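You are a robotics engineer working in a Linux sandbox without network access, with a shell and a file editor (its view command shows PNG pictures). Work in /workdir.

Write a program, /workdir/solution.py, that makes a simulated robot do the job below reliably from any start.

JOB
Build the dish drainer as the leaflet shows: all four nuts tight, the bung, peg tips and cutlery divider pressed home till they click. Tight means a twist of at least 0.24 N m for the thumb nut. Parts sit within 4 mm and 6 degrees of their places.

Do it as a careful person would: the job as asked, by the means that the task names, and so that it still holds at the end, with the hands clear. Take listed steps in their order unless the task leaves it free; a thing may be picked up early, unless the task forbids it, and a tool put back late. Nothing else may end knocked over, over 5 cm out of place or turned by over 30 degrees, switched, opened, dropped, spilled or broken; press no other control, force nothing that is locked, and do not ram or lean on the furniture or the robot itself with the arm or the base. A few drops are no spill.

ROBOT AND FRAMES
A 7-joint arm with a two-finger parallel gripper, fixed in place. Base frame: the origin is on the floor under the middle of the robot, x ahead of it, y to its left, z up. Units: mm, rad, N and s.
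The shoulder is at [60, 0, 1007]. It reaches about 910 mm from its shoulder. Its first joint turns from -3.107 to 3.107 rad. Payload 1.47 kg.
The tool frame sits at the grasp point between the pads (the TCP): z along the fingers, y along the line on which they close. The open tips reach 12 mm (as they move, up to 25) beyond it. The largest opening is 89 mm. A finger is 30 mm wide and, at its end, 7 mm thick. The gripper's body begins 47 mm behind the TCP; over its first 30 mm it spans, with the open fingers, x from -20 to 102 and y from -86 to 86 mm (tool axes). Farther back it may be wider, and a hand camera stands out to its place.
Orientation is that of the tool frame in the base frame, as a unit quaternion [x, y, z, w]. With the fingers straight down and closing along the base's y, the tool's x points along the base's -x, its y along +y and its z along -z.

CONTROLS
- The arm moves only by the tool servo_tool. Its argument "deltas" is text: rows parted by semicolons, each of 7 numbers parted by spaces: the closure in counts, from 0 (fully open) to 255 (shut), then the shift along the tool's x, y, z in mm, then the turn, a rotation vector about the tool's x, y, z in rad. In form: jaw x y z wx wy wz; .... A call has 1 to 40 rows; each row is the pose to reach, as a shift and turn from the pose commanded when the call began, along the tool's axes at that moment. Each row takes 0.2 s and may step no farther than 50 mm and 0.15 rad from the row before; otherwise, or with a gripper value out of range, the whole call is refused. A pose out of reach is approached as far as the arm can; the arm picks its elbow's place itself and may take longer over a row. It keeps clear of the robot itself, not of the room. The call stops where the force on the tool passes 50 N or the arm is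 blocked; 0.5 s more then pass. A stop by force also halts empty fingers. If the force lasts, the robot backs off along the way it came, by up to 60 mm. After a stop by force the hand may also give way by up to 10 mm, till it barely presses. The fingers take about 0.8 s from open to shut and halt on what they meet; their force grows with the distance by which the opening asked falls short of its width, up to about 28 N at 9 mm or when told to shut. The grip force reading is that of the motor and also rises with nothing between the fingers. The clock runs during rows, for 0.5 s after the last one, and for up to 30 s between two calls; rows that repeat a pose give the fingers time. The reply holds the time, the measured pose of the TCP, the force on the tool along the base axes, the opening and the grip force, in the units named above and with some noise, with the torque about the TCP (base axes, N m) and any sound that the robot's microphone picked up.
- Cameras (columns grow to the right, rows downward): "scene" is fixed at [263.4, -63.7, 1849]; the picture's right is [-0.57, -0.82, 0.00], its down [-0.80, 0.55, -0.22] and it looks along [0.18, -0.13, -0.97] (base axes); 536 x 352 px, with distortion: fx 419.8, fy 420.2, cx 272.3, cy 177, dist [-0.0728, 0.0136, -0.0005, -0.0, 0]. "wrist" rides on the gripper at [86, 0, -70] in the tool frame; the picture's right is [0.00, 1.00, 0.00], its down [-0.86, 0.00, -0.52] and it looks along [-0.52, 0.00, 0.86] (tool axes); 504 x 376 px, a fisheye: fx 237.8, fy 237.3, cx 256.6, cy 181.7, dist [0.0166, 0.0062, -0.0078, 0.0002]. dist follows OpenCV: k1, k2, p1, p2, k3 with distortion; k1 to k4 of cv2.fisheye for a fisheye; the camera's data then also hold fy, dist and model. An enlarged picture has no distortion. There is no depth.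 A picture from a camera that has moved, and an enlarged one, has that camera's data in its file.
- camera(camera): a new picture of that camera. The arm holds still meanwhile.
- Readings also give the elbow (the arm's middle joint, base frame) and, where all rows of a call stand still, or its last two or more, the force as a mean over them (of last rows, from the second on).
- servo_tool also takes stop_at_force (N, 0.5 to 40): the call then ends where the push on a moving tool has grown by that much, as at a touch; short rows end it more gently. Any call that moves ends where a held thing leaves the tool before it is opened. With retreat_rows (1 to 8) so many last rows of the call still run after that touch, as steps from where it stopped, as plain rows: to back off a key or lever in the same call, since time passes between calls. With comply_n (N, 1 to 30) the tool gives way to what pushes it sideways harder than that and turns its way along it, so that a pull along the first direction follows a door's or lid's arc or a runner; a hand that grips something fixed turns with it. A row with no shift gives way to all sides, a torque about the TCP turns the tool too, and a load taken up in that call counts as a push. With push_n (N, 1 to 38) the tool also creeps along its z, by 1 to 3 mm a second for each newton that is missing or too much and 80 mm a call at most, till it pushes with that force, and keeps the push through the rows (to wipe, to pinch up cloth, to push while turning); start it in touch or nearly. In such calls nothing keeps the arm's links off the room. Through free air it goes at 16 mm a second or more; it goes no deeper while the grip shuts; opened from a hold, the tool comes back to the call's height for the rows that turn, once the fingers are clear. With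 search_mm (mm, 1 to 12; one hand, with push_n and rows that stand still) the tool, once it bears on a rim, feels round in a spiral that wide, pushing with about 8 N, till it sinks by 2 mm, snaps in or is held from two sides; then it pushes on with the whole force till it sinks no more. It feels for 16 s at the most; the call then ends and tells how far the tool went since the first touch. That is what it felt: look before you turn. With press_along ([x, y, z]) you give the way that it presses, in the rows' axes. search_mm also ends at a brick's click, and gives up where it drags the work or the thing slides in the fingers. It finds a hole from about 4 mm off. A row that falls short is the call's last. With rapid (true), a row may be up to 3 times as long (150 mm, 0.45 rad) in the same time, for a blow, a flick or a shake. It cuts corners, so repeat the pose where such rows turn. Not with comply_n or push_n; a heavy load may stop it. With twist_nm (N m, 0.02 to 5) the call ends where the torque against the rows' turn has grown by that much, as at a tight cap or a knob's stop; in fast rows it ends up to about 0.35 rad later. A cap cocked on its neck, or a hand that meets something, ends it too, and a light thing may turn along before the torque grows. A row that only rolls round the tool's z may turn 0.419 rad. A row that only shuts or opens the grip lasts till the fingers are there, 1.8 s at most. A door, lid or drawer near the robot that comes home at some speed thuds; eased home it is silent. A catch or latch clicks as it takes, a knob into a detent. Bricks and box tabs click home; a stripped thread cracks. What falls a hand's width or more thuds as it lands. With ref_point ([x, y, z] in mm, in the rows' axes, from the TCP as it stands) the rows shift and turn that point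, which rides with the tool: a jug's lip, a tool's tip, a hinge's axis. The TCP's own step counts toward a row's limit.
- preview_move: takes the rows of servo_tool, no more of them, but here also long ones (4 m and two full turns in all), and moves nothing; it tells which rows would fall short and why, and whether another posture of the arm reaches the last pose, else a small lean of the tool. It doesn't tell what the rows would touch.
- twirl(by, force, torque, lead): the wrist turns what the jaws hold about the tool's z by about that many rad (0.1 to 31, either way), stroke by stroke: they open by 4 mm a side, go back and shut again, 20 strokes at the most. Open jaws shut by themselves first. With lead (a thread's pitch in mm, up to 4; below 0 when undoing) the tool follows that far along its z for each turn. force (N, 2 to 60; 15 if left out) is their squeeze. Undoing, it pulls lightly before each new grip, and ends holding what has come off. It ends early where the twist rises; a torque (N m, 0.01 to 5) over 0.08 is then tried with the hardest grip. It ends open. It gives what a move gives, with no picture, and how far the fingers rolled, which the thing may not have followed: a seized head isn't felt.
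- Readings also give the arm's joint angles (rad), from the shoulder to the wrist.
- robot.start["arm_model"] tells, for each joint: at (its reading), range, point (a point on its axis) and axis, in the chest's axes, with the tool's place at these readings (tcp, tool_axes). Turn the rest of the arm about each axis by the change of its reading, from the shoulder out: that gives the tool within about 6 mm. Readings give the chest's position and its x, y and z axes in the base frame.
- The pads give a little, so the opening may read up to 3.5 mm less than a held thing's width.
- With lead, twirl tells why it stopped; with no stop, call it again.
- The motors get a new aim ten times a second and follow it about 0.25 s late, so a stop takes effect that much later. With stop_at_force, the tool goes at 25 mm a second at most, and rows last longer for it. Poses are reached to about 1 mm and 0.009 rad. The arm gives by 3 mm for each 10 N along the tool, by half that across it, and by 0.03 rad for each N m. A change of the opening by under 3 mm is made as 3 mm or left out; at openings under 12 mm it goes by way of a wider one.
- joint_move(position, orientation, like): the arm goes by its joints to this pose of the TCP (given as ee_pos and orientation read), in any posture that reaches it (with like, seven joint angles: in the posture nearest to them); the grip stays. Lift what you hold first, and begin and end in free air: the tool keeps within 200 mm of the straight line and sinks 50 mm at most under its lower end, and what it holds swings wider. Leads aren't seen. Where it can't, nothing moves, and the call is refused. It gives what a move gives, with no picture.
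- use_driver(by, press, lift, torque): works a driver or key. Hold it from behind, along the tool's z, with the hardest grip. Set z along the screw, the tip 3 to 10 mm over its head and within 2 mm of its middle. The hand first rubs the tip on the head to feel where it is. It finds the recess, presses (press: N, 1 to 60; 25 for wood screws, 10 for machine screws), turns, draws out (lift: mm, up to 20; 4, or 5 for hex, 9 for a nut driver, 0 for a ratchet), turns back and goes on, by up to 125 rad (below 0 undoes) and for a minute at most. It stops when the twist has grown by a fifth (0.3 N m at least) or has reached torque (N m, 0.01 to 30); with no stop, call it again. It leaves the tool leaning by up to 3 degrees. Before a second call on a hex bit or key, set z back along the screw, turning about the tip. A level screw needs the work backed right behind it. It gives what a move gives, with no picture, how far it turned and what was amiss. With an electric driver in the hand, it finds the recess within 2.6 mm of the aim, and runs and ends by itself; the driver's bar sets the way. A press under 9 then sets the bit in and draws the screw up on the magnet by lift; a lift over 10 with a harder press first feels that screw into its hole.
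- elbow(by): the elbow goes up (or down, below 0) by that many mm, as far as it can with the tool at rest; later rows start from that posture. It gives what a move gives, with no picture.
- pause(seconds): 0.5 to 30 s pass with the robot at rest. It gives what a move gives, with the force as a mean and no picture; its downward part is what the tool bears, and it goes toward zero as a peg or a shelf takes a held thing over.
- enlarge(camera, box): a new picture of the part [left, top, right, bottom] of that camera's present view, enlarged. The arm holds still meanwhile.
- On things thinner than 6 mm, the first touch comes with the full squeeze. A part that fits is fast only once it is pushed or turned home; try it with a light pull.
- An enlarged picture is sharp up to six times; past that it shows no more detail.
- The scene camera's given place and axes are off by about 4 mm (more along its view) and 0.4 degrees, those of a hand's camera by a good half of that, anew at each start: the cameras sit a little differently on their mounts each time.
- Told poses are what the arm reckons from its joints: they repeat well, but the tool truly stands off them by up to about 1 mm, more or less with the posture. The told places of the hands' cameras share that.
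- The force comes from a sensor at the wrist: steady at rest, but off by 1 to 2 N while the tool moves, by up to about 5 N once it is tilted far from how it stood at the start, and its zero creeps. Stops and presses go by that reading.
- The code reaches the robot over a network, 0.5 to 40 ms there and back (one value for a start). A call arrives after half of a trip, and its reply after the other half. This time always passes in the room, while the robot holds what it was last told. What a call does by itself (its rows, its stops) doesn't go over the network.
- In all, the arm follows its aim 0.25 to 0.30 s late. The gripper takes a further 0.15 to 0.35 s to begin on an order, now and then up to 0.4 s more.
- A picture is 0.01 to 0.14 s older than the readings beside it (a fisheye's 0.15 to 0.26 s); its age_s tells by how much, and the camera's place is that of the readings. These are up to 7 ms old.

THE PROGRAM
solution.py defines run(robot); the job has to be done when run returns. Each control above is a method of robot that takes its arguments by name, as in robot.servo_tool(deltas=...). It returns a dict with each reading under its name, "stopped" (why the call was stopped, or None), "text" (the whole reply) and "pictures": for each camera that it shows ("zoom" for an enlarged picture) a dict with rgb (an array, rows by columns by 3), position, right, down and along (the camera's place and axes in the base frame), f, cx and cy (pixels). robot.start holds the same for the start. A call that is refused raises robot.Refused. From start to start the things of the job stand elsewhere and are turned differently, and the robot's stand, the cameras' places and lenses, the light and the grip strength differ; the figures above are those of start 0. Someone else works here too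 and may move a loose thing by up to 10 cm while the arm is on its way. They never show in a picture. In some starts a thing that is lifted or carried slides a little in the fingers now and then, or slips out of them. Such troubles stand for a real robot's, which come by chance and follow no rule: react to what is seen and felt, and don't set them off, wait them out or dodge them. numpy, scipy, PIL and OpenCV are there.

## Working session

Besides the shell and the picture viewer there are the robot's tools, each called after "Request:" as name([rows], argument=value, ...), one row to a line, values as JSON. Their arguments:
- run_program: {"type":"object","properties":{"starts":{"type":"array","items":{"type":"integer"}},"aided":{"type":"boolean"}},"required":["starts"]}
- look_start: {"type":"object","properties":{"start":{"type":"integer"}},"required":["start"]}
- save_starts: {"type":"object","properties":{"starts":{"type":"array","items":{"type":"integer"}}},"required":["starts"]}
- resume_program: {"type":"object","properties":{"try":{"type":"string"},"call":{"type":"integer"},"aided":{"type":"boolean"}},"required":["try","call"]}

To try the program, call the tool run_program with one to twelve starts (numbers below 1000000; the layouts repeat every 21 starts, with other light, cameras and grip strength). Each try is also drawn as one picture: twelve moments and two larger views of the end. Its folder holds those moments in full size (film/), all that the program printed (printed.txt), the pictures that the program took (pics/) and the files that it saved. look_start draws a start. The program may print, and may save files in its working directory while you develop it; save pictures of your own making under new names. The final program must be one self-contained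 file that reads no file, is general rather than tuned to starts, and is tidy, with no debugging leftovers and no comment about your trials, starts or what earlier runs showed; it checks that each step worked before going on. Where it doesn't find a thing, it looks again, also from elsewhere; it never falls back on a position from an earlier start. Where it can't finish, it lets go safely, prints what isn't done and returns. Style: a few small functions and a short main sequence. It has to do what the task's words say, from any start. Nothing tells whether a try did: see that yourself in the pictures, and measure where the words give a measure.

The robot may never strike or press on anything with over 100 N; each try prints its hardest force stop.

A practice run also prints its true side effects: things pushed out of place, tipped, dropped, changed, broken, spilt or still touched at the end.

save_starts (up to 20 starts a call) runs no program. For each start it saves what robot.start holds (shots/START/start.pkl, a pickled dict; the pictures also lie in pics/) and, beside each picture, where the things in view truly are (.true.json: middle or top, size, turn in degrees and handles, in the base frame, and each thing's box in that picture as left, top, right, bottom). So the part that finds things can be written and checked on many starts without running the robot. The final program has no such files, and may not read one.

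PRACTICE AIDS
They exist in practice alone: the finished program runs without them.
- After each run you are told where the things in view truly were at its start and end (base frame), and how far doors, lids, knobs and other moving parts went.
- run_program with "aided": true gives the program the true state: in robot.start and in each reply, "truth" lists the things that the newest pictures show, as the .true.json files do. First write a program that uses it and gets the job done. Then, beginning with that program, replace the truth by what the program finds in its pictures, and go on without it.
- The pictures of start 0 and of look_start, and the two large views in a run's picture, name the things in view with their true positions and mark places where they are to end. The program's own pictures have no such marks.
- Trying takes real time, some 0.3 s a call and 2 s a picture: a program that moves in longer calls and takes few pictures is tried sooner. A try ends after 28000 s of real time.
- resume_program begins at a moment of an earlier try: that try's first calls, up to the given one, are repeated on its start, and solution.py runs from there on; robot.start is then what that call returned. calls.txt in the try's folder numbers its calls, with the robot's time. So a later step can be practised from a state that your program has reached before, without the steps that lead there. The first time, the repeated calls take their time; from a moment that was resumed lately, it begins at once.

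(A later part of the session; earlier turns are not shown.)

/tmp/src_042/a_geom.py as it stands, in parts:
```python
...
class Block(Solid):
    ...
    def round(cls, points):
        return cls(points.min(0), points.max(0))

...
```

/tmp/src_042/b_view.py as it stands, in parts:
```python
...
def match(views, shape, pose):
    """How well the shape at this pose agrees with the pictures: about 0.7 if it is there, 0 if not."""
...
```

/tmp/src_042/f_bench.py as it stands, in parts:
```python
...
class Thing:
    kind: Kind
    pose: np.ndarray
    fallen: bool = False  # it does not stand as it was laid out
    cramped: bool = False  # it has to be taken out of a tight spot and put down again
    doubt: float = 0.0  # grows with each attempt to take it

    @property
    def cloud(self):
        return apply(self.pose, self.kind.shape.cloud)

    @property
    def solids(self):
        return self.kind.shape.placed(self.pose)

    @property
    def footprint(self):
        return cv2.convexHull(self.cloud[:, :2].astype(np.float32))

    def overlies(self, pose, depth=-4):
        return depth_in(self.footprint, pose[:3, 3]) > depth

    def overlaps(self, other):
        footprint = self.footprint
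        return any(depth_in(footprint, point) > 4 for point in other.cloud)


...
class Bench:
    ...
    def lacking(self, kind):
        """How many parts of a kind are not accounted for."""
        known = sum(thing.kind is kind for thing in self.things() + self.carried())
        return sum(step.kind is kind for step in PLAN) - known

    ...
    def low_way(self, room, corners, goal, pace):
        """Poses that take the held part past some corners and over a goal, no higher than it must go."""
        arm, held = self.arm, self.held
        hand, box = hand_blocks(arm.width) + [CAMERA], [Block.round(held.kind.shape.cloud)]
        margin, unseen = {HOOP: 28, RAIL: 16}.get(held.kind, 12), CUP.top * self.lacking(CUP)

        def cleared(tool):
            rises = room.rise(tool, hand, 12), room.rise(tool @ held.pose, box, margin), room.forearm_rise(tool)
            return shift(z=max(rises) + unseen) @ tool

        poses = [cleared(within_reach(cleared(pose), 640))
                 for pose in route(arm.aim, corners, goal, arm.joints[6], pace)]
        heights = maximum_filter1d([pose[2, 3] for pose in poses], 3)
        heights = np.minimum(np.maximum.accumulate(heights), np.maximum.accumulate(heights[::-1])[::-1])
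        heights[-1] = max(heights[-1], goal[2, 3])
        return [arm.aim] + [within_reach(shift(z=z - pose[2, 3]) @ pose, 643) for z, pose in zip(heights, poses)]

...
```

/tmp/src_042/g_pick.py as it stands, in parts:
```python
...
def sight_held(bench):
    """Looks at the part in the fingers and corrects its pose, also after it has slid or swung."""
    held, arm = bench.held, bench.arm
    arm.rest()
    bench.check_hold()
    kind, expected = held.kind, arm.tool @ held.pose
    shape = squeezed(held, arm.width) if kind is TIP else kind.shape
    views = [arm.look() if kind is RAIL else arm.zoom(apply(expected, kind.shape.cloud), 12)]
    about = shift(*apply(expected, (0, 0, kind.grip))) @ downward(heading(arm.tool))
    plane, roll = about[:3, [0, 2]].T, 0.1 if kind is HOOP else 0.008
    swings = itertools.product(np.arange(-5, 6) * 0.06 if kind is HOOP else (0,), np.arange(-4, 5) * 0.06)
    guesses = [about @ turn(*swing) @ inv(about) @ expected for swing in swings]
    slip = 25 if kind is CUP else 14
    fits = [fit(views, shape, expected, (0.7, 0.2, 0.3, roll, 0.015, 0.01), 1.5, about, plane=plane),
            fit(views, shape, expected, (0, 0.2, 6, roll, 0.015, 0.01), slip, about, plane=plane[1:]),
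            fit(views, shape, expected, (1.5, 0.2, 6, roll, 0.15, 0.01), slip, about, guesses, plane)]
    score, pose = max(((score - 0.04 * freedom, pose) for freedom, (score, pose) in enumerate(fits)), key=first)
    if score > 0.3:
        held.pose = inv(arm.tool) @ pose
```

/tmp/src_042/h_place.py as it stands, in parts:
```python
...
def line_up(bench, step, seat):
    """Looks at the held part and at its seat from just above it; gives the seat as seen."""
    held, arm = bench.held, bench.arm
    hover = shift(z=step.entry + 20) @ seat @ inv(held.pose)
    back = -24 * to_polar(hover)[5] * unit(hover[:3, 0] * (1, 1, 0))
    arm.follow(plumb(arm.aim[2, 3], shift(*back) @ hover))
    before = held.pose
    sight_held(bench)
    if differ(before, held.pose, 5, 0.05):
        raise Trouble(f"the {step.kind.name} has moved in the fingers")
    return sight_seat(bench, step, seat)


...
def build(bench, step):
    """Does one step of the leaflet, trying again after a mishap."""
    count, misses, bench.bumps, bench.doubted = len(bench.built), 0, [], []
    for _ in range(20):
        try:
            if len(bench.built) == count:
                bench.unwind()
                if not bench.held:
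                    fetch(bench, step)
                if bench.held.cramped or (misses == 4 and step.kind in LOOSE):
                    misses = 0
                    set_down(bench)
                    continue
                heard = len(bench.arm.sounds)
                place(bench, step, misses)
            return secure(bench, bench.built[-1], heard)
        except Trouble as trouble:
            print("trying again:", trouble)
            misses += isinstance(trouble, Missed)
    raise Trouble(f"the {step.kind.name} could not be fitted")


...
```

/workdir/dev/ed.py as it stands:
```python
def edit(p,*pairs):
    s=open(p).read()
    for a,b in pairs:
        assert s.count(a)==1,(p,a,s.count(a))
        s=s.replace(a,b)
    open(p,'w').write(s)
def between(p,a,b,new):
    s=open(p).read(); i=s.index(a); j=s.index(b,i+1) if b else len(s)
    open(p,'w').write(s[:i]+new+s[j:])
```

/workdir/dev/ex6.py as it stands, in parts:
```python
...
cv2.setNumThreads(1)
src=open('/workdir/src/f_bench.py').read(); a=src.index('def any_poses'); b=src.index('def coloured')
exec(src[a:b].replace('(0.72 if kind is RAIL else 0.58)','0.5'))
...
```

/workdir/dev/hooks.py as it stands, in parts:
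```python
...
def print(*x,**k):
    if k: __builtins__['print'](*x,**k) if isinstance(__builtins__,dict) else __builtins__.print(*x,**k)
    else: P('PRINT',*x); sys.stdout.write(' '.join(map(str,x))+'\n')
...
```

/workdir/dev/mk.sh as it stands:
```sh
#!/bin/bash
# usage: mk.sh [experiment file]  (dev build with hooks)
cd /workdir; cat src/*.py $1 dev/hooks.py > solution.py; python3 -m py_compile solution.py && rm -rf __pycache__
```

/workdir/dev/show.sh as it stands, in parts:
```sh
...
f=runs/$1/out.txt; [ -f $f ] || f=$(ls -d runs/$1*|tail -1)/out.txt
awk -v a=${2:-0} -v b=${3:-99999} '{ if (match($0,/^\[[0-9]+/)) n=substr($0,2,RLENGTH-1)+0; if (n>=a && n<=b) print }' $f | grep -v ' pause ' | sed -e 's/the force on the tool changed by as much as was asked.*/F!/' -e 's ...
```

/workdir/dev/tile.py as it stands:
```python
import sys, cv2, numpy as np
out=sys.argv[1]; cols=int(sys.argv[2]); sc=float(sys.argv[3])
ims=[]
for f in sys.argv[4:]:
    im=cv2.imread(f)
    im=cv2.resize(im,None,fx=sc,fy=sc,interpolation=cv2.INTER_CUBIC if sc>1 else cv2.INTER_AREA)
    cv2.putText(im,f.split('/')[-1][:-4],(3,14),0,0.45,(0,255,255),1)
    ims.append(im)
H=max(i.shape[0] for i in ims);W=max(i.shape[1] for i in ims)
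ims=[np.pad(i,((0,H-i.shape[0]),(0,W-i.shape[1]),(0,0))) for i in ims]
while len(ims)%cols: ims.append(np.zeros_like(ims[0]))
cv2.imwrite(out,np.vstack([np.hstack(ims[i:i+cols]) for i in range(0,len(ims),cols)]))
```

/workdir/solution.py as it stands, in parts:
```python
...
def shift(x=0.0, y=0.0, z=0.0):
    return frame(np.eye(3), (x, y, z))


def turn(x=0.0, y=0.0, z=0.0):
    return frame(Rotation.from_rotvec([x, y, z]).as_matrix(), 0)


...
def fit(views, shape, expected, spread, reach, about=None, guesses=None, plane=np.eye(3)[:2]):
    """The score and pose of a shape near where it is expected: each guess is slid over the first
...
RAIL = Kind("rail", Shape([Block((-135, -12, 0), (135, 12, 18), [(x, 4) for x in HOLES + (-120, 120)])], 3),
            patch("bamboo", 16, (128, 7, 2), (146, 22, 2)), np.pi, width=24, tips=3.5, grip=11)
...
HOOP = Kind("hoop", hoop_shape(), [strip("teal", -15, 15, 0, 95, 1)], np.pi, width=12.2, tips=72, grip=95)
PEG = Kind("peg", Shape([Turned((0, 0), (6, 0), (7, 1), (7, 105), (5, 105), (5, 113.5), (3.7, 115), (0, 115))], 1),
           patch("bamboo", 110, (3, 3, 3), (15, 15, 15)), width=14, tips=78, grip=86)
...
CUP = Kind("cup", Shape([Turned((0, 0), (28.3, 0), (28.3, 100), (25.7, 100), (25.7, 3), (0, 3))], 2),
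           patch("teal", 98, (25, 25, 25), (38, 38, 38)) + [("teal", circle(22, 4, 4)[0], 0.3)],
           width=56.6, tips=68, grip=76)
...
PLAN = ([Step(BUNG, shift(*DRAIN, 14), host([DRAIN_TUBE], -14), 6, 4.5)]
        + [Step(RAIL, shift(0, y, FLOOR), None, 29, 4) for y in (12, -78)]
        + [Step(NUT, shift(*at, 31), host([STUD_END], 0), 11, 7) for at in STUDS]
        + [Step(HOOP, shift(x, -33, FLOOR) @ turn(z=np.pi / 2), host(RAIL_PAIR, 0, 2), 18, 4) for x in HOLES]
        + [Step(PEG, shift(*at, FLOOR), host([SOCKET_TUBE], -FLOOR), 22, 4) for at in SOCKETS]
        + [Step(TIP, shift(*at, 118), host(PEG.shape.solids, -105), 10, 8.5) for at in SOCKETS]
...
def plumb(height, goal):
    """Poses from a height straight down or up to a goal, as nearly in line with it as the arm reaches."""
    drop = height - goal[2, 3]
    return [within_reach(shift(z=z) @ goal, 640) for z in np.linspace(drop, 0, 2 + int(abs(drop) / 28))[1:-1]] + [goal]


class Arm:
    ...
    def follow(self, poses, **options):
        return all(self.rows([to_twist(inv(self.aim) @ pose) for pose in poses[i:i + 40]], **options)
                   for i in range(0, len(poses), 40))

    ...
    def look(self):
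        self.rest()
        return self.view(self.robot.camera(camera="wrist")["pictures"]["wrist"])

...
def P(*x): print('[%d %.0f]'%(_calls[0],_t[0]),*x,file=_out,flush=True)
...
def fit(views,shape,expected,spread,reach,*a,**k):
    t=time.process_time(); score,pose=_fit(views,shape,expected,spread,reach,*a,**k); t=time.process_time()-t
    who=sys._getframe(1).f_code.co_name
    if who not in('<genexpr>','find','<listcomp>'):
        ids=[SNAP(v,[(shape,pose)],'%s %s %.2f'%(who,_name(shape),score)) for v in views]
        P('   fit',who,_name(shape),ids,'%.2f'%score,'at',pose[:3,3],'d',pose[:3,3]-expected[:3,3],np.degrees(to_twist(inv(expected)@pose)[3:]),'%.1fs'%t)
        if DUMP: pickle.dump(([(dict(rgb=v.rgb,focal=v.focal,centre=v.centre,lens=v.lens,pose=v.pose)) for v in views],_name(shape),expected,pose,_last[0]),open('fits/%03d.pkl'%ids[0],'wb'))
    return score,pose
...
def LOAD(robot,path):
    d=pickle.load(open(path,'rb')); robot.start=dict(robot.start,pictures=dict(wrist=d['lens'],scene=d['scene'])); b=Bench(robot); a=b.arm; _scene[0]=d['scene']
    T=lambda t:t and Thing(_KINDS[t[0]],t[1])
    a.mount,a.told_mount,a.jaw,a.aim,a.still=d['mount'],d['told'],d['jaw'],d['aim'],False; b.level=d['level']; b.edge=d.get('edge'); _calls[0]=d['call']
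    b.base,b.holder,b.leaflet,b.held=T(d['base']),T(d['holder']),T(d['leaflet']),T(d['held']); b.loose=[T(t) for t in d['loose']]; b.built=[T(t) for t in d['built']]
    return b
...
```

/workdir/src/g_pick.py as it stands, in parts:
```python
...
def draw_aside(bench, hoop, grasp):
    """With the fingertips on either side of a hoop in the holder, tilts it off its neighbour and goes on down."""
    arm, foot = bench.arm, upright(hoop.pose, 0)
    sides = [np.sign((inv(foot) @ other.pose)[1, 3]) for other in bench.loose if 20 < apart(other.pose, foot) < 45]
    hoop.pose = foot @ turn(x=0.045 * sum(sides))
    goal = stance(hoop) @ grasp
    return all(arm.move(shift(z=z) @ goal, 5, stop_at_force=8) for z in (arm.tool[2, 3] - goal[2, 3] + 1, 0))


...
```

```bash
cd /workdir; sed -n '813,866p' runs/042_start73/out.txt | grep -v pause | cut -c1-235
```

```text
[674 1025] STATE step 18 cup
[675 1026]    servo 1 162 2.3 0.0045 -3.4 -0 0 0  > 533.2 -211.1 930.4 F 0.7 1.9 -0.5 T -0.2 w 32.8 J-1.8,-0.1,1.3,2.3,1.0,0.5,-1.3
[676 1028]    servo 6 162 24 -26.4 -129 0.0013 -0.595 -0.0004  > 478.9 -187.1 1050.2 F 0.5 0.6 -0.2 T 0.01 w 32.8 J-2.0,-0.5,1.3,1.9,0.4,1.4,-0.8
[677 1029]    elbow {'by': 200} > 479.0 -187.3 1049.5 F 0.6 0.4 0.0 T 0.01 w 32.8 J-1.4,-0.1,0.9,1.9,0.1,1.3,-0.6 out of reach, approached as far as the arm can: row 1
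[678 1031]    joint {'position': [480.14752707228484, -187.2860258936679, 1049.6999998835702], 'like': [np.float64(-0.41932446283492375), -0.07, 0, 1.88, 0, 1.33, np.float64(-0.4693003842783252)], 'orientation': [0.9996878171538592, 0.
[679 1032]    servo 2 162 1.15 0.0415 -0.193 0.0021 -0.0059 -0.002  > 481.3 -187.3 1050.1 F 0.1 0.4 0.0 T 0.01 w 32.8 J-0.5,-0.1,0.0,1.9,0.0,1.3,-0.5
[679 1032]    chose cup [421. 203. 740.] polar [414.42  -0.01   0.    -0.  ] at [-0.  0. 90.] 0.9s
[680 1036]    servo 12 46 -39.4 -393 153 0 -0 -0.474  > 420.1 203.5 897.5 F 0.2 0.9 -0.2 T 0.01 w 72.8 J0.0,-0.1,0.5,2.4,0.1,0.9,-0.1
[682 1037]    stock gone [] lack [] [177] 0.2s
[682 1037]    chose cup [421. 202. 740.] polar [414.22  -0.01  -0.    -0.  ] at [-0.  0. 90.] 0.9s
[683 1039]    servo 2 46 0.0323 0.89 25.5 0.0001 0.0019 0.0007  > 421.0 202.7 872.0 F 0.2 0.3 -0.2 T 0.01 w 72.8 J0.0,-0.1,0.5,2.4,0.0,0.8,-0.0
[685 1040]    fit confirm CUP [178] 0.92 at [421.82 202.73 739.7 ] d [ 0.45  0.27 -0.  ] [-0.  0. -0.] 0.1s
[686 1041]    servo 1 46 0.588 0.112 5.27 -0.0002 0.0006 0.0007  > 421.1 202.9 866.9 F 0.5 0.3 0.0 T 0.01 w 72.8 J0.0,-0.0,0.5,2.4,0.0,0.8,-0.0
[687 1042]    servo 1 46 0.866 0.5 -0 -0 0 0  > 421.8 203.4 867.0 F 0.1 0.2 0.0 T 0.01 w 72.8 J0.0,-0.0,0.5,2.4,0.0,0.8,-0.0
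[688 1044]    servo 8 46 -0 -0 37 -0 -0 0 {'stop_at_force': 8} > 422.2 202.6 829.9 F 0.0 0.6 0.1 T 0.02 w 72.8 J0.0,0.1,0.5,2.4,-0.0,0.7,0.0
[689 1046]    servo 1 255 0 0 0 0 0 0  > 422.3 202.6 830.2 F 0.0 0.7 0.2 T 0.02 w 56.0 J0.0,0.1,0.5,2.4,-0.0,0.7,0.0
[690 1047]    servo 3 255 0 -0 -24 -0 -0 0  > 421.9 202.8 853.4 F 0.4 0.7 -0.1 T 0.01 w 56.0 J0.0,-0.0,0.5,2.4,0.0,0.7,-0.0
[690 1047]    WAY cup corners 3 n 54 z [23, 26, 26, 32, 32, 32, 32, 32, 32, 32, 34] 44
[691 1060]    servo 40 255 -320 520 -9 0.0011 -0.0012 1.53  > 405.3 -407.4 860.2 F 0.3 0.8 -0.6 T 0.02 w 56.0 J-0.8,0.3,-0.1,1.9,0.0,0.9,0.1
[692 1064]    servo 13 255 -24.8 -177 -12 -0.0005 -0.0005 -0.273  > 541.5 -290.4 872.5 F 0.3 0.9 -0.4 T 0.01 w 54.7 J-0.6,0.4,0.0,1.8,-0.0,1.0,0.2
[694 1064]    fit sight_fixture BASE [179] 0.33 at [ 460.7  -189.55  740.4 ] d [-0.37 -0.36  0.7 ] [-0.02  0.09 -0.39] 0.2s
[695 1064]    fit sight_held CUP [180] 0.06 at [ 540.88 -290.92  782.41] d [ 0.39 -0.33  0.21] [ 0.66 -1.12 -0.  ] 0.1s
[695 1064]    fit sight_held CUP [181] 0.08 at [ 541.25 -291.43  801.21] d [ 0.76 -0.83 19.  ] [ 0.34 -0.78 -0.  ] 0.0s
[695 1064]    fit sight_held CUP [182] 0.21 at [ 551.5  -299.9   807.23] d [11.01 -9.31 25.03] [  6.92 -11.35   0.08] 0.2s
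[696 1066]    servo 3 255 -0.419 0.0494 -95.9 -0 0 -0  > 541.2 -290.9 969.0 F 0.6 0.0 -0.2 T 0.02 w 54.7 J-0.6,0.3,0.0,1.6,-0.0,1.2,0.2
[697 1068]    servo 7 255 -224 61.1 -69 0.0123 0.185 -0.133  > 334.6 -188.0 1039.1 F 0.4 1.1 -1.0 T -0.03 w 54.7 J-0.6,-0.7,0.0,2.5,0.0,1.2,-0.0
[700 1071]    servo 4 255 -16.3 -103 -3.05 0.0559 0.001 -0.31  > 379.0 -92.3 1039.7 F 0.2 1.2 -0.6 T -0.04 w 54.7 J-0.4,-0.7,0.1,2.5,0.1,1.2,-0.1
[702 1072]    WAY cup corners 3 n 50 z [211, 59, 56, 39, 35, 35, 35, 35, 35, 34] 44
[703 1086]    servo 40 255 -13.8 308 176 -0.105 -0.105 0.829  > 308.5 -390.0 862.5 F -1.9 10.0 2.6 T 0.25 w 55.2 J-0.9,0.1,-0.1,2.3,0.0,0.7,0.1
[704 1089]    servo 19 255 9.76 -252 -8.91 0.0135 -0.0717 -0.385  > 456.3 -410.9 865.5 F -8.6 7.2 6.1 T 0.29 w 55.2 J-0.8,0.4,0.0,1.7,-0.0,1.0,0.2 stops so far: 1, the hardest at 53 N stopped in row 12: the force on the tool passed its
[705 1090] PRINT trying again: the arm did not get to its goal
[706 1092]    servo 7 255 -2.43 5.77 -184 0 0 -0  > 456.3 -409.8 1047.4 F 0.7 0.6 -0.4 T 0.02 w 54.7 J-0.8,0.3,-0.0,1.4,-0.0,1.4,0.2 stops so far: 1, the hardest at 53 N
[707 1093]    servo 4 255 -108 14.5 1.89 0.0314 0.0132 0.0002  > 380.9 -330.1 1047.3 F 0.6 0.7 -1.1 T 0.01 w 54.7 J-0.8,-0.1,-0.0,1.9,-0.0,1.3,0.2 stops so far: 1, the hardest at 53 N
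[708 1094]    joint {'position': [377.99727726459116, -332.3819063250987, 1049.6999998835702], 'like': [np.float64(-0.807511854270313), -0.07, 0, 1.88, 0, 1.33, np.float64(0.13341342433470915)], 'orientation': [0.8913586697941556, -0.4
[709 1095]    servo 2 255 -0 -0 0 0 -0 0  > 377.4 -332.5 1049.9 F 0.5 0.7 -0.7 T 0.01 w 54.7 J-0.8,-0.1,-0.0,1.9,0.0,1.3,0.1 stops so far: 1, the hardest at 53 N
[709 1095]    WAY cup corners 0 n 11 z [219, 59, 59, 59, 59, 59, 59, 59, 59, 59, 59] 59
[710 1102]    servo 17 255 63.3 -155 160 -0.0002 -0.0019 -0.207  > 410.5 -327.5 891.7 F -5.4 1.0 0.9 T 0.08 w 55.2 J-0.7,0.2,-0.0,2.1,-0.1,1.0,0.2 stops so far: 2, the hardest at 66 N stopped in row 14: the force on the tool passed its
[711 1104] PRINT trying again: the arm did not get to its goal
[712 1105]    servo 6 255 -6.77 11.7 -157 -0 -0 0  > 409.3 -327.2 1050.9 F 0.5 0.7 -0.9 T 0.02 w 55.2 J-0.7,0.0,-0.1,1.7,-0.1,1.4,0.2 stops so far: 2, the hardest at 66 N
[713 1106]    servo 2 255 -19 2.1 0.972 0.0742 0.0429 0.0016  > 395.9 -313.5 1050.7 F 0.6 0.5 -0.6 T 0.01 w 55.2 J-0.7,-0.1,-0.1,1.9,-0.0,1.3,0.1 stops so far: 2, the hardest at 66 N
[714 1107]    joint {'position': [396.12318223578256, -314.04013495680914, 1049.6999998835702], 'like': [np.float64(-0.751445830880329), -0.07, 0, 1.88, 0, 1.33, np.float64(0.11359231313074236)], 'orientation': [0.9079127391959403, -0.
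[715 1108]    servo 2 255 0 0 -0 -0 -0 0  > 396.0 -313.8 1049.7 F 0.3 0.6 -0.2 T 0.01 w 55.2 J-0.7,-0.1,-0.1,1.9,-0.0,1.3,0.1 stops so far: 2, the hardest at 66 N
[715 1108]    WAY cup corners 1 n 17 z [219, 123, 123, 59, 59, 59, 59, 59, 34, 34, 34, 34, 34, 34, 34, 34, 44] 44
[716 1117]    servo 24 255 77.1 -124 175 -0.0001 -0.0019 -0.131  > 528.8 -389.9 862.7 F -6.5 9.7 6.2 T -0.37 w 26.5 J-0.7,0.6,-0.0,1.5,0.0,1.0,0.2 stops so far: 2, the hardest at 66 N stopped in row 20: the held thing left the tool; th
[717 1118] PRINT trying again: the cup slipped out of the fingers
[718 1119]    servo 1 255 -0.405 0.29 -26.9 -0 -0 -0  > 530.1 -391.0 885.4 F 0.4 1.0 -1.0 T 0.02 w 0.0 J-0.7,0.6,-0.0,1.5,-0.0,1.1,0.2 stops so far: 2, the hardest at 66 N
```

```bash
cd /workdir; python3 dev/tile.py /tmp/t.jpg 3 1.0 runs/042_start73/fits/{179,180,182}.jpg; ls runs/042_start73/pics | sed -n '1,400p' | grep -E "^(69[0-9]|70[0-9])" | tr '\n' ' '
```

```text
(no output)
```

View /tmp/t.jpg

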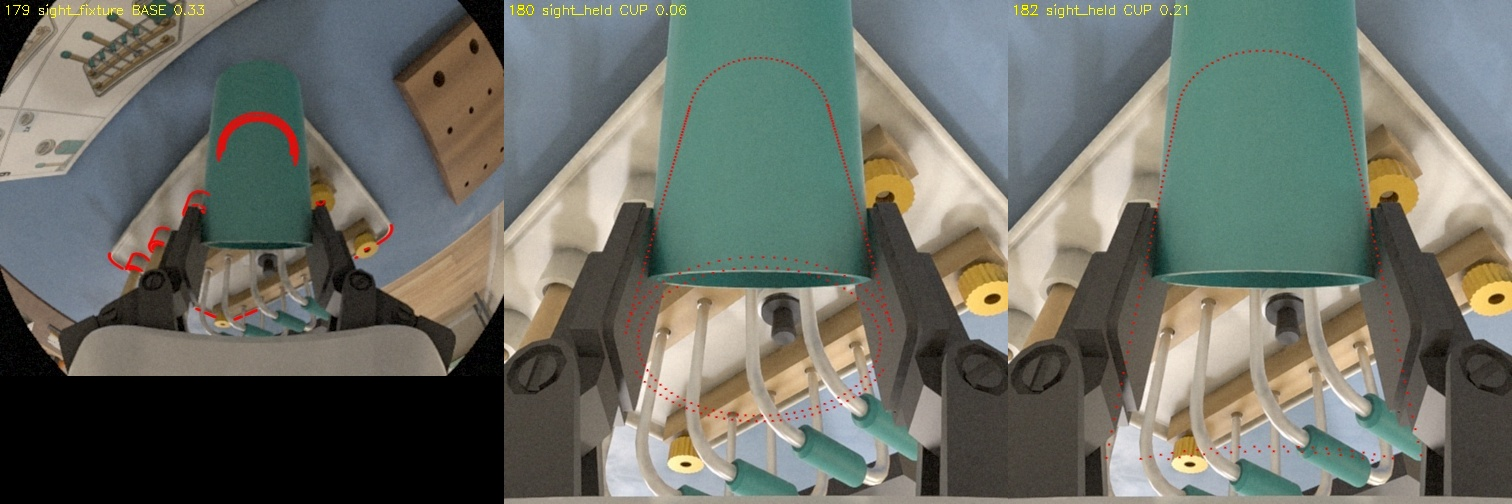

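```bash
cd /workdir; cat > dev/held.py <<'E'
import glob,re,collections,numpy as np
S=collections.defaultdict(list); M=collections.defaultdict(list); L=[]
for f in sorted(glob.glob('/workdir/runs/02[5-9]_*/out.txt')+glob.glob('/workdir/runs/0[34]*/out.txt')):
    g=collections.defaultdict(list)
    for l in open(f):
        m=re.match(r'\[(\d+) \d+\]\s+fit sight_held (\S+) \[(\d+)\] (\S+) at \[.*?\] d \[(.*?)\] \[(.*?)\]',l)
        if m: g[m.group(1)].append((float(m.group(4))-0.04*len(g[m.group(1)]),m.group(2),m.group(3),np.array(m.group(5).split(),float),np.array(m.group(6).split(),float)))
    for c,v in g.items():
        s,k,n,d,a=max(v,key=lambda e:e[0]); S[k].append(s)
        if s>0.45 and (np.linalg.norm(d)>4 or np.abs(a).max()>4): M[k].append('%.0f/%.0f'%(d[2],np.abs(a).max()))
        if s<0.42: L.append('%s %s %s %.2f'%(f[14:-8],k,n,s))
for k,v in S.items(): print(k,len(v),np.percentile(v,[0,1,5,50]).round(2),'moves dz/deg:',' '.join(M[k]))
print(len(L)); print('; '.join(L))
E
python3 dev/held.py
```

```text
BUNG 109 [0.15 0.16 0.48 0.64] moves dz/deg: 1/7 -2/2
RAIL 343 [0.25 0.3  0.63 0.88] moves dz/deg: 6/1 10/4 13/1 -1/4 -5/1
NUT 278 [0.3  0.44 0.59 0.69] moves dz/deg: -4/1 1/4
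HOOP 249 [0.48 0.52 0.56 0.7 ] moves dz/deg: -8/8 -5/7 -14/0 -0/4 0/3 -14/0 0/3 -2/4 2/4 -12/4 0/2 0/3 -4/1 0/4 -8/8
PEG 137 [0.55 0.68 0.73 0.78] moves dz/deg: 
TIP 202 [0.29 0.31 0.63 0.82] moves dz/deg: -9/3 -8/0 1/8
DIVIDER 47 [0.67 0.67 0.68 0.76] moves dz/deg: 
CUP 55 [0.13 0.14 0.33 0.86] moves dz/deg: -12/0 -4/1 -0/5
24
025_start21 BUNG 40 0.30; 025_start26 NUT 65 0.30; 025_start26 NUT 70 0.36; 025_start26 NUT 73 0.35; 025_start26 TIP 227 0.41; 030_start2 CUP 444 0.41; 031_start10 CUP 1224 0.14; 031_start10 CUP 1228 0.27; 031_start10 CUP 1233 0.36; 031_start16 TIP 3808 0.29; 031_start16 TIP 3811 0.29; 031_start16 TIP 3814 0.31; 036_start8 RAIL 104 0.26; 036_start8 RAIL 108 0.31; 036_start8 RAIL 111 0.37; 036_start8 RAIL 115 0.35; 036_start8 RAIL 120 0.30; 036_start8 RAIL 124 0.29; 036_start8 RAIL 127 0.25; 036_start8 RAIL 130 0.39; 038_start16 BUNG 103 0.17; 038_start16 BUNG 106 0.15; 038_start16 BUNG 109 0.16; 042_start73 CUP 182 0.13
```

```bash
cd /workdir; python3 - <<'E'
exec(open('dev/ed.py').read())
edit('src/g_pick.py',("""    swings = itertools.product(np.arange(-5, 6) * 0.06 if kind is HOOP else (0,), np.arange(-4, 5) * 0.06)
    guesses = [about @ turn(*swing) @ inv(about) @ expected for swing in swings]
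    slip = 25 if kind is CUP else 14
""","""    slip, sways = 25 if kind is CUP else 16, np.arange(-5, 6) * 0.06 if kind is HOOP else (0,)

    def swung(count):
        return [about @ turn(sway, 0.06 * k) @ inv(about) @ expected
                for sway in sways for k in range(-count, count + 1)]

"""),
("""            fit(views, shape, expected, (1.5, 0.2, 6, roll, 0.15, 0.01), slip, about, guesses, plane)]
    score, pose = max(((score - 0.04 * freedom, pose) for freedom, (score, pose) in enumerate(fits)), key=first)
    if score > 0.3:
        held.pose = inv(arm.tool) @ pose
""","""            fit(views, shape, expected, (1.5, 0.2, 6, roll, 0.15, 0.01), slip, about, swung(4), plane)]
    if max(fits, key=first)[0] < 0.5:
        score, pose = fit([arm.look()] + views, shape, expected, (20, 0.2, 20, roll, 1, 0.01), 2 * slip, about,
                          swung(26), plane)
        fits += [(score, pose)] * int(score > 0.55)
    score, pose = max(((score - 0.04 * freedom, pose) for freedom, (score, pose) in enumerate(fits)), key=first)
    held.doubt = float(score < 0.3)
    if not held.doubt:
        held.pose = inv(arm.tool) @ pose
"""))
edit('src/f_bench.py',("""        margin, unseen = {HOOP: 28, RAIL: 16}.get(held.kind, 12), CUP.top * self.lacking(CUP)
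""","""        margin = (28 if held.kind in (HOOP, PEG, CUP) else 16) + held.doubt * held.kind.size
        unseen = CUP.top * self.lacking(CUP)
"""),
("doubt: float = 0.0  # grows with each attempt to take it","doubt: float = 0.0  # grows with each attempt to take it; 1 for a held part that does not show clearly"))
edit('src/h_place.py',("""    arm.follow(plumb(arm.aim[2, 3], shift(*back) @ hover))
    before = held.pose
""","""    arm.follow(plumb(arm.aim[2, 3], shift(*back) @ hover), **({"stop_at_force": 8} if held.doubt else {}))
    before = held.pose
"""))
E
git diff --stat 2>/dev/null; cat > dev/x5.py <<'E'

def run(robot):
    b=LOAD(robot,'/workdir/runs/042_start73/state_674.pkl'); _calls[0]=692; b.arm.aim=b.arm.tool; b.arm.jaw=255
    cup=[p for p in b.loose if p.kind is CUP][0]; b.loose.remove(cup); b.taken=cup
    b.held=Thing(CUP,inv(b.arm.tool)@shift(540.5,-290.6,782.2))
    for i in (18,19):
        try: build(b,PLAN[i]); P('DONE')
        except Trouble as t: return P('FAILED',t)
E
dev/mk.sh dev/x5.py; sed -i 's/range(20)/range(9)/' solution.py
```

```text
(no output)
```

Request:
resume_program(try="042_start73", call=692)

```text
start 73: the program ran to its end; ended at 1150 s after 57 calls; force stops 0; side effects: none; picture: runs/043_start73/film.png
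truly, at the start (base frame, mm): dish drainer base middle [463.0, -190.0, 761.0], turned -87.0 degrees; bamboo rail middle [481.0, 3.0, 749.0], turned -1.0 degrees; bamboo rail middle [477.0, 107.0, 749.0], turned -6.0 degrees; plate hoop middle [393.0, -461.0, 795.0], turned -87.0 degrees; plate hoop middle [394.0, -497.0, 795.0], turned -87.0 degrees; plate hoop middle [396.0, -533.0, 795.0], turned -87.0 degrees; plate hoop middle [398.0, -564.0, 795.0], turned -87.0 degrees; plate hoop middle [400.0, -605.0, 795.0], turned -87.0 degrees; glass peg middle [493.0, -466.0, 801.0], turned -87.0 degrees; glass peg middle [496.0, -526.0, 801.0], turned -87.0 degrees; glass peg middle [499.0, -585.0, 801.0], turned -87.0 degrees; cutlery cup middle [423.0, 203.0, 790.0], turned -143.0 degrees; drain bung middle [397.0, -665.0, 753.0], turned -26.0 degrees; thumb nut middle [281.0, -165.0, 748.0], turned -163.0 degrees; thumb nut middle [300.0, -386.0, 748.0], turned -49.0 degrees; thumb nut middle [280.0, -60.0, 748.0], turned 33.0 degrees
truly, at the end (base frame, mm): dish drainer base middle [462.0, -190.0, 761.0], turned -87.0 degrees; bamboo rail middle [475.0, -190.0, 762.0], turned -87.0 degrees; bamboo rail middle [385.0, -194.0, 762.0], turned -87.0 degrees; plate hoop middle [428.0, -156.0, 804.0], turned -87.0 degrees; plate hoop middle [426.0, -119.0, 804.0], turned -87.0 degrees; plate hoop middle [429.0, -192.0, 804.0], turned -87.0 degrees; plate hoop middle [433.0, -263.0, 804.0], turned -87.0 degrees; plate hoop middle [431.0, -230.0, 804.0], turned -87.0 degrees; glass peg middle [531.0, -68.0, 810.0], turned -41.0 degrees; glass peg middle [538.0, -212.0, 810.0], turned -72.0 degrees; cutlery cup middle [542.0, -292.0, 803.0], turned 96.0 degrees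; drain bung middle [430.0, -210.0, 767.0], turned 36.0 degrees; thumb nut middle [391.0, -314.0, 779.0], turned 177.0 degrees; thumb nut middle [481.0, -309.0, 779.0], turned -51.0 degrees; thumb nut middle [378.0, -74.0, 779.0], turned 31.0 degrees; thumb nut middle [468.0, -70.0, 779.0], turned -17.0 degrees
```

```bash
cd /workdir; grep -E "PRINT|DONE|FAILED|fit |WAY|REST|inserted|EXAM|stopped in" runs/043_start73/out.txt | cut -c1-170 | head -50
```

```text
[692 0]    WAY cup corners 0 n 4 z [43, 75, 75, 75] 75
[695 1066]    fit sight_fixture BASE [1] 0.19 at [ 461.14 -188.9   740.84] d [0.07 0.29 1.14] [-0.05 -0.06  0.09] 0.2s
[696 1066]    fit sight_held CUP [2] 0.10 at [ 541.   -292.04  815.4 ] d [-0.2   0.38  0.2 ] [-0.36 -0.51  0.  ] 0.1s
[696 1066]    fit sight_held CUP [3] 0.14 at [ 541.79 -292.67  821.19] d [ 0.59 -0.24  5.99] [-0.05 -0.51  0.  ] 0.0s
[696 1066]    fit sight_held CUP [4] 0.29 at [ 553.86 -309.54  841.3 ] d [ 12.67 -17.11  26.1 ] [-10.51 -11.73  -0.  ] 0.3s
[697 1066]    fit sight_held CUP [5, 6] 0.75 at [ 575.34 -339.48  815.49] d [ 34.15 -47.05   0.29] [-28.86 -31.89  -0.14] 1.0s
[704 1074]    WAY cup corners 0 n 23 z [222, 190, 184, 186, 181, 177, 174, 172, 171, 171, 174, 171] 171
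[707 1086]    fit sight_fixture BASE [7] 0.59 at [ 461.32 -189.67  741.75] d [ 1.08 -0.35  2.05] [-0.03  0.02  0.11] 0.2s
[710 1089]    fit sight_held CUP [8] 0.82 at [ 539.05 -309.9   781.81] d [0.29 0.08 0.16] [ 0.55  0.31 -0.  ] 0.1s
[710 1089]    fit sight_held CUP [9] 0.79 at [ 539.12 -310.18  781.72] d [ 0.35 -0.2   0.06] [ 0.21 -0.33  0.  ] 0.0s
[710 1089]    fit sight_held CUP [10] 0.85 at [ 539.01 -307.48  778.78] d [ 0.25  2.5  -2.88] [-0.33 -0.2  -0.  ] 0.1s
[711 1089]    fit sight_seat ? [11] 0.58 at [ 541.92 -290.71  752.7 ] d [0.43 1.11 0.  ] [-0. -0. -0.] 0.1s
[713 1092]    servo 11 255 14.2 -0.0701 15.2 0 0 -0 {'stop_at_force': 6} > 540.0 -309.0 860.8 F 1.0 0.9 2.0 T 0.08 w 54.7 J-0.8,0.8,-0.1,1.2,0.6,1.6,0.8 stopped in row 9:
[713 1092]    inserted cup [0.34 0.33 2.81] [ 0.13 -0.18 -0.18]
[717 1096]    fit inspect CUP [12] 0.90 at [ 542.34 -290.76  752.71] d [ 0.41 -0.05  0.01] [-0.12  0.12  0.  ] 0.1s
[717 1096] DONE
[725 1112]    fit confirm DIVIDER [14] 0.82 at [308.01 181.62 739.7 ] d [-0.15  0.05  0.  ] [-0.    0.   -1.36] 0.4s
[729 1118]    WAY divider corners 3 n 52 z [24, 26, 26, 38, 38, 47, 47, 47, 47, 47, 129] 135
[733 1135]    fit sight_fixture BASE [15] 0.52 at [ 461.25 -189.47  740.49] d [-0.07  0.2   0.79] [-0.1   0.07  0.02] 0.2s
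[736 1137]    fit sight_held DIVIDER [16] 0.66 at [ 541.99 -291.98  872.86] d [-0.02 -0.2  -0.04] [-0.1  -0.1   0.08] 0.1s
[736 1137]    fit sight_held DIVIDER [17] 0.66 at [ 541.89 -291.88  872.73] d [-0.12 -0.1  -0.17] [-0.18 -0.03  0.12] 0.1s
[736 1137]    fit sight_held DIVIDER [18] 0.66 at [ 541.98 -291.97  872.84] d [-0.03 -0.19 -0.05] [-0.1  -0.1   0.09] 0.2s
[737 1137]    fit sight_seat ? [19] 0.89 at [ 542.35 -291.95  846.  ] d [ 0.91 -0.35 -0.  ] [-0. -0.  0.] 0.1s
[740 1141]    servo 10 255 -0.001 0.0467 19 0 0 0 {'stop_at_force': 6} > 542.4 -291.3 875.4 F 0.7 0.5 0.8 T 0.01 w 56.0 J-0.6,0.4,0.0,1.8,-0.0,1.0,0.2 stopped in row 9: t
[740 1141]    inserted divider [-0.36  0.05  1.16] [-0.15 -0.2  -0.1 ]
[749 1150]    fit inspect DIVIDER [20] 0.71 at [ 541.18 -291.64  846.18] d [-1.17  0.3   0.18] [ 0.17 -0.34 -0.67] 0.1s
[749 1150] DONE
```

```bash
cd /workdir; python3 - <<'E'
exec(open('dev/ed.py').read())
edit('src/h_place.py',("""**({"stop_at_force": 8} if held.doubt else {}))""","""stop_at_force=8)"""))
E
for r in runs/042_start*; do echo $r snaps $(grep -c "heard: snap" $r/out.txt) other $(grep -o "heard: [a-z]*" $r/out.txt | grep -v snap | tr '\n' ' ') twists $(grep TWIST $r/out.txt | awk '$4>0.2{printf "%s ",$4}'); done; awk -F'[][ ]' '$2>=380 && $2<=520' runs/042_start70/out.txt | grep -E "STATE|PRINT|sight_seat|inserted|stopped in|sight_held HOOP" | cut -c1-175 | sed -e 's/{.*}//' -e 's/J[-0-9.,]* //' | grep -B12 -A30 "has moved" | head -60; tail -3 runs/042_start70/calls.txt
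```

```text
runs/042_start63 snaps 5 other twists 0.36 0.37 0.39 0.35
runs/042_start64 snaps 5 other twists 0.36 0.41 0.35 0.34
runs/042_start65 snaps 5 other twists 0.41 0.36 0.36 0.37
runs/042_start66 snaps 5 other twists 0.34 0.40 0.34 0.34
runs/042_start67 snaps 5 other twists 0.37 0.34 0.42 0.36
runs/042_start68 snaps 5 other twists 0.36 0.35 0.34 0.37
runs/042_start69 snaps 5 other twists 0.40 0.36 0.39 0.35
runs/042_start70 snaps 5 other twists 0.39 0.34 0.41 0.34
runs/042_start71 snaps 5 other twists 0.34 0.38 0.34 0.35
runs/042_start72 snaps 5 other twists 0.34 0.38 0.37 0.35
runs/042_start73 snaps 4 other twists 0.39 0.38 0.36 0.35
runs/042_start74 snaps 5 other twists 0.37 0.37 0.38 0.34
[414 620]    inserted hoop [-0.06 -0.41  0.11] [ 0.04  0.1  -0.2 ]
[418 623] STATE step 9 hoop
[436 653]    fit sight_held HOOP [99] 0.67 at [391.02 338.58 790.85] d [ 0.26  0.16 -0.05] [-0.03 -0.02 -0.11] 0.1s
[436 653]    fit sight_held HOOP [100] 0.67 at [390.9  338.54 790.59] d [ 0.14  0.11 -0.31] [ 0.03 -0.11 -0.13] 0.0s
[436 653]    fit sight_held HOOP [101] 0.67 at [390.99 338.57 790.73] d [ 0.22  0.14 -0.16] [-0.02 -0.04 -0.11] 2.5s
[437 653]    fit sight_seat ? [102] 0.77 at [390.85 338.93 753.2 ] d [0.52 0.95 0.  ] [-0.    0.   -0.07] 0.1s
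[440 661]    servo 15 255 -0.0709 -1.42 29.6 -0 0 0  > 389.7 338.8 849.7 F 0.1 0.0 0.2 T 0.01 w 12.1 stopped in row 14: the f
[440 661]    inserted hoop [ 0.04  0.46 -0.25] [-0.12 -0.09  0.  ]
[444 664] STATE step 10 hoop
[462 694]    fit sight_held HOOP [108] 0.39 at [414.8  314.56 791.07] d [-2.84  0.75 -0.01] [ 1.52  0.66 -0.28] 0.1s
[462 694]    fit sight_held HOOP [109] 0.42 at [417.33 313.08 776.03] d [ -0.3   -0.73 -15.05] [ 0.08  0.45 -0.29] 0.0s
[462 694]    fit sight_held HOOP [110] 0.56 at [406.96 308.13 783.05] d [-10.67  -5.69  -8.04] [ 2.44  8.26 -0.51] 2.6s
[462 694] PRINT trying again: the hoop has moved in the fingers
[468 703]    fit sight_held HOOP [112] 0.56 at [416.15 310.97 791.2 ] d [ 1.07  0.03 -0.05] [-0.53 -0.39 -0.03] 0.1s
[468 703]    fit sight_held HOOP [113] 0.56 at [416.2  311.11 790.94] d [ 1.11  0.17 -0.31] [-0.48 -0.52 -0.04] 0.0s
[468 703]    fit sight_held HOOP [114] 0.59 at [418.37 315.97 789.33] d [ 3.28  5.03 -1.93] [ 0.63 -3.69 -0.11] 2.1s
[469 703]    fit sight_seat ? [115] 0.71 at [417.39 314.59 753.2 ] d [-0.02  0.78  0.  ] [ 0.    0.   -0.26] 0.1s
[472 708]    servo 18 255 -5 -3.03 35.4 0 -0 -0  > 416.2 314.0 884.9 F -0.4 0.1 0.5 T 0.02 w 12.1 stopped in row 5: the force
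[473 709] PRINT trying again: the hoop did not go in
[479 715]    fit sight_held HOOP [117] 0.49 at [413.31 311.96 791.46] d [-1.41  1.42  0.1 ] [ 1.24 -0.47 -0.49] 0.1s
[479 715]    fit sight_held HOOP [118] 0.55 at [413.33 311.89 790.28] d [-1.39  1.35 -1.09] [ 1.25 -0.04 -0.31] 0.0s
[479 715]    fit sight_held HOOP [119] 0.59 at [413.99 313.61 788.55] d [-0.72  3.07 -2.82] [ 1.76 -1.48 -0.31] 2.0s
[480 715]    fit sight_seat ? [120] 0.73 at [417.26 314.41 753.2 ] d [-0.24  0.44  0.  ] [-0.    0.   -0.32] 0.1s
[483 720]    servo 15 255 -3.38 -3.42 29.4 0 0 -0  > 414.1 313.1 883.2 F -0.2 0.3 0.4 T 0.01 w 12.1 stopped in row 4: the for
[484 721] PRINT trying again: the hoop did not go in
[490 726]    fit sight_held HOOP [122] 0.59 at [414.46 311.35 790.69] d [-0.06 -0.18 -0.03] [0.03 0.08 0.01] 0.1s
[490 726]    fit sight_held HOOP [123] 0.60 at [414.53 311.46 790.7 ] d [ 0.01 -0.07 -0.02] [0.07 0.03 0.06] 0.0s
[490 726]    fit sight_held HOOP [124] 0.68 at [415.09 311.41 788.21] d [ 0.57 -0.11 -2.51] [-0.07 -0.91  0.16] 1.9s
[491 726]    fit sight_seat ? [125] 0.76 at [417.58 314.7  753.2 ] d [0.42 0.84 0.  ] [-0.    0.   -0.08] 0.1s
[494 732]    servo 15 255 -2.91 -3.38 29.4 -0 0 -0  > 415.7 315.4 882.3 F 0.1 0.0 0.3 T 0.02 w 12.1 stopped in row 5: the for
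[495 733] PRINT trying again: the hoop did not go in
[501 739]    fit sight_held HOOP [127] 0.70 at [416.48 312.22 790.83] d [ 0.72  0.18 -0.04] [-0.11 -0.41  0.38] 0.1s
[501 739]    fit sight_held HOOP [128] 0.70 at [416.46 312.21 790.83] d [ 0.7   0.17 -0.04] [-0.1  -0.35  0.4 ] 0.0s
[501 739]    fit sight_held HOOP [129] 0.69 at [415.57 311.65 790.49] d [-0.19 -0.39 -0.39] [0.07 0.05 0.17] 2.2s
[502 739]    fit sight_seat ? [130] 0.76 at [417.74 314.63 753.2 ] d [0.59 0.65 0.  ] [-0.    0.   -0.05] 0.1s
[505 744]    servo 15 255 -2.66 -3.28 29.1 -0 -0 0  > 416.1 314.1 881.4 F 0.1 0.0 -0.3 T 0.01 w 12.1 stopped in row 5: the fo
[506 746] PRINT trying again: the hoop did not go in
[512 751]    fit sight_held HOOP [132] 0.72 at [415.98 312.44 791.33] d [ 0.34  0.22 -0.07] [ 0.09 -0.16  0.13] 0.1s
[512 751]    fit sight_held HOOP [133] 0.72 at [415.92 312.31 791.13] d [ 0.28  0.09 -0.27] [ 0.06 -0.15  0.13] 0.0s
[512 751]    fit sight_held HOOP [134] 0.73 at [415.86 312.24 791.06] d [ 0.22  0.02 -0.33] [ 0.06 -0.13  0.11] 2.2s
[513 751]    fit sight_seat ? [135] 0.78 at [417.67 314.56 753.2 ] d [0.09 0.92 0.  ] [-0.    0.   -0.09] 0.1s
[515 758]    servo 16 255 -2.64 -3.41 29.8 -0 -0 0  > 415.2 314.0 863.8 F -0.5 -0.4 1.0 T 0.01 w 12.1 stopped in row 15: the 
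[515 758]    inserted hoop [-0.44 -0.51 -0.38] [-0.06  0.18 -0.19]
765 1150.4 s enlarge
766 1151.3 s servo_tool
767 1153.3 s servo_tool
```

```bash
cd /workdir; rm -rf /tmp/src_044; cp -r src /tmp/src_044; dev/mk.sh; grep -c "range(20)" solution.py
```

```text
1
```

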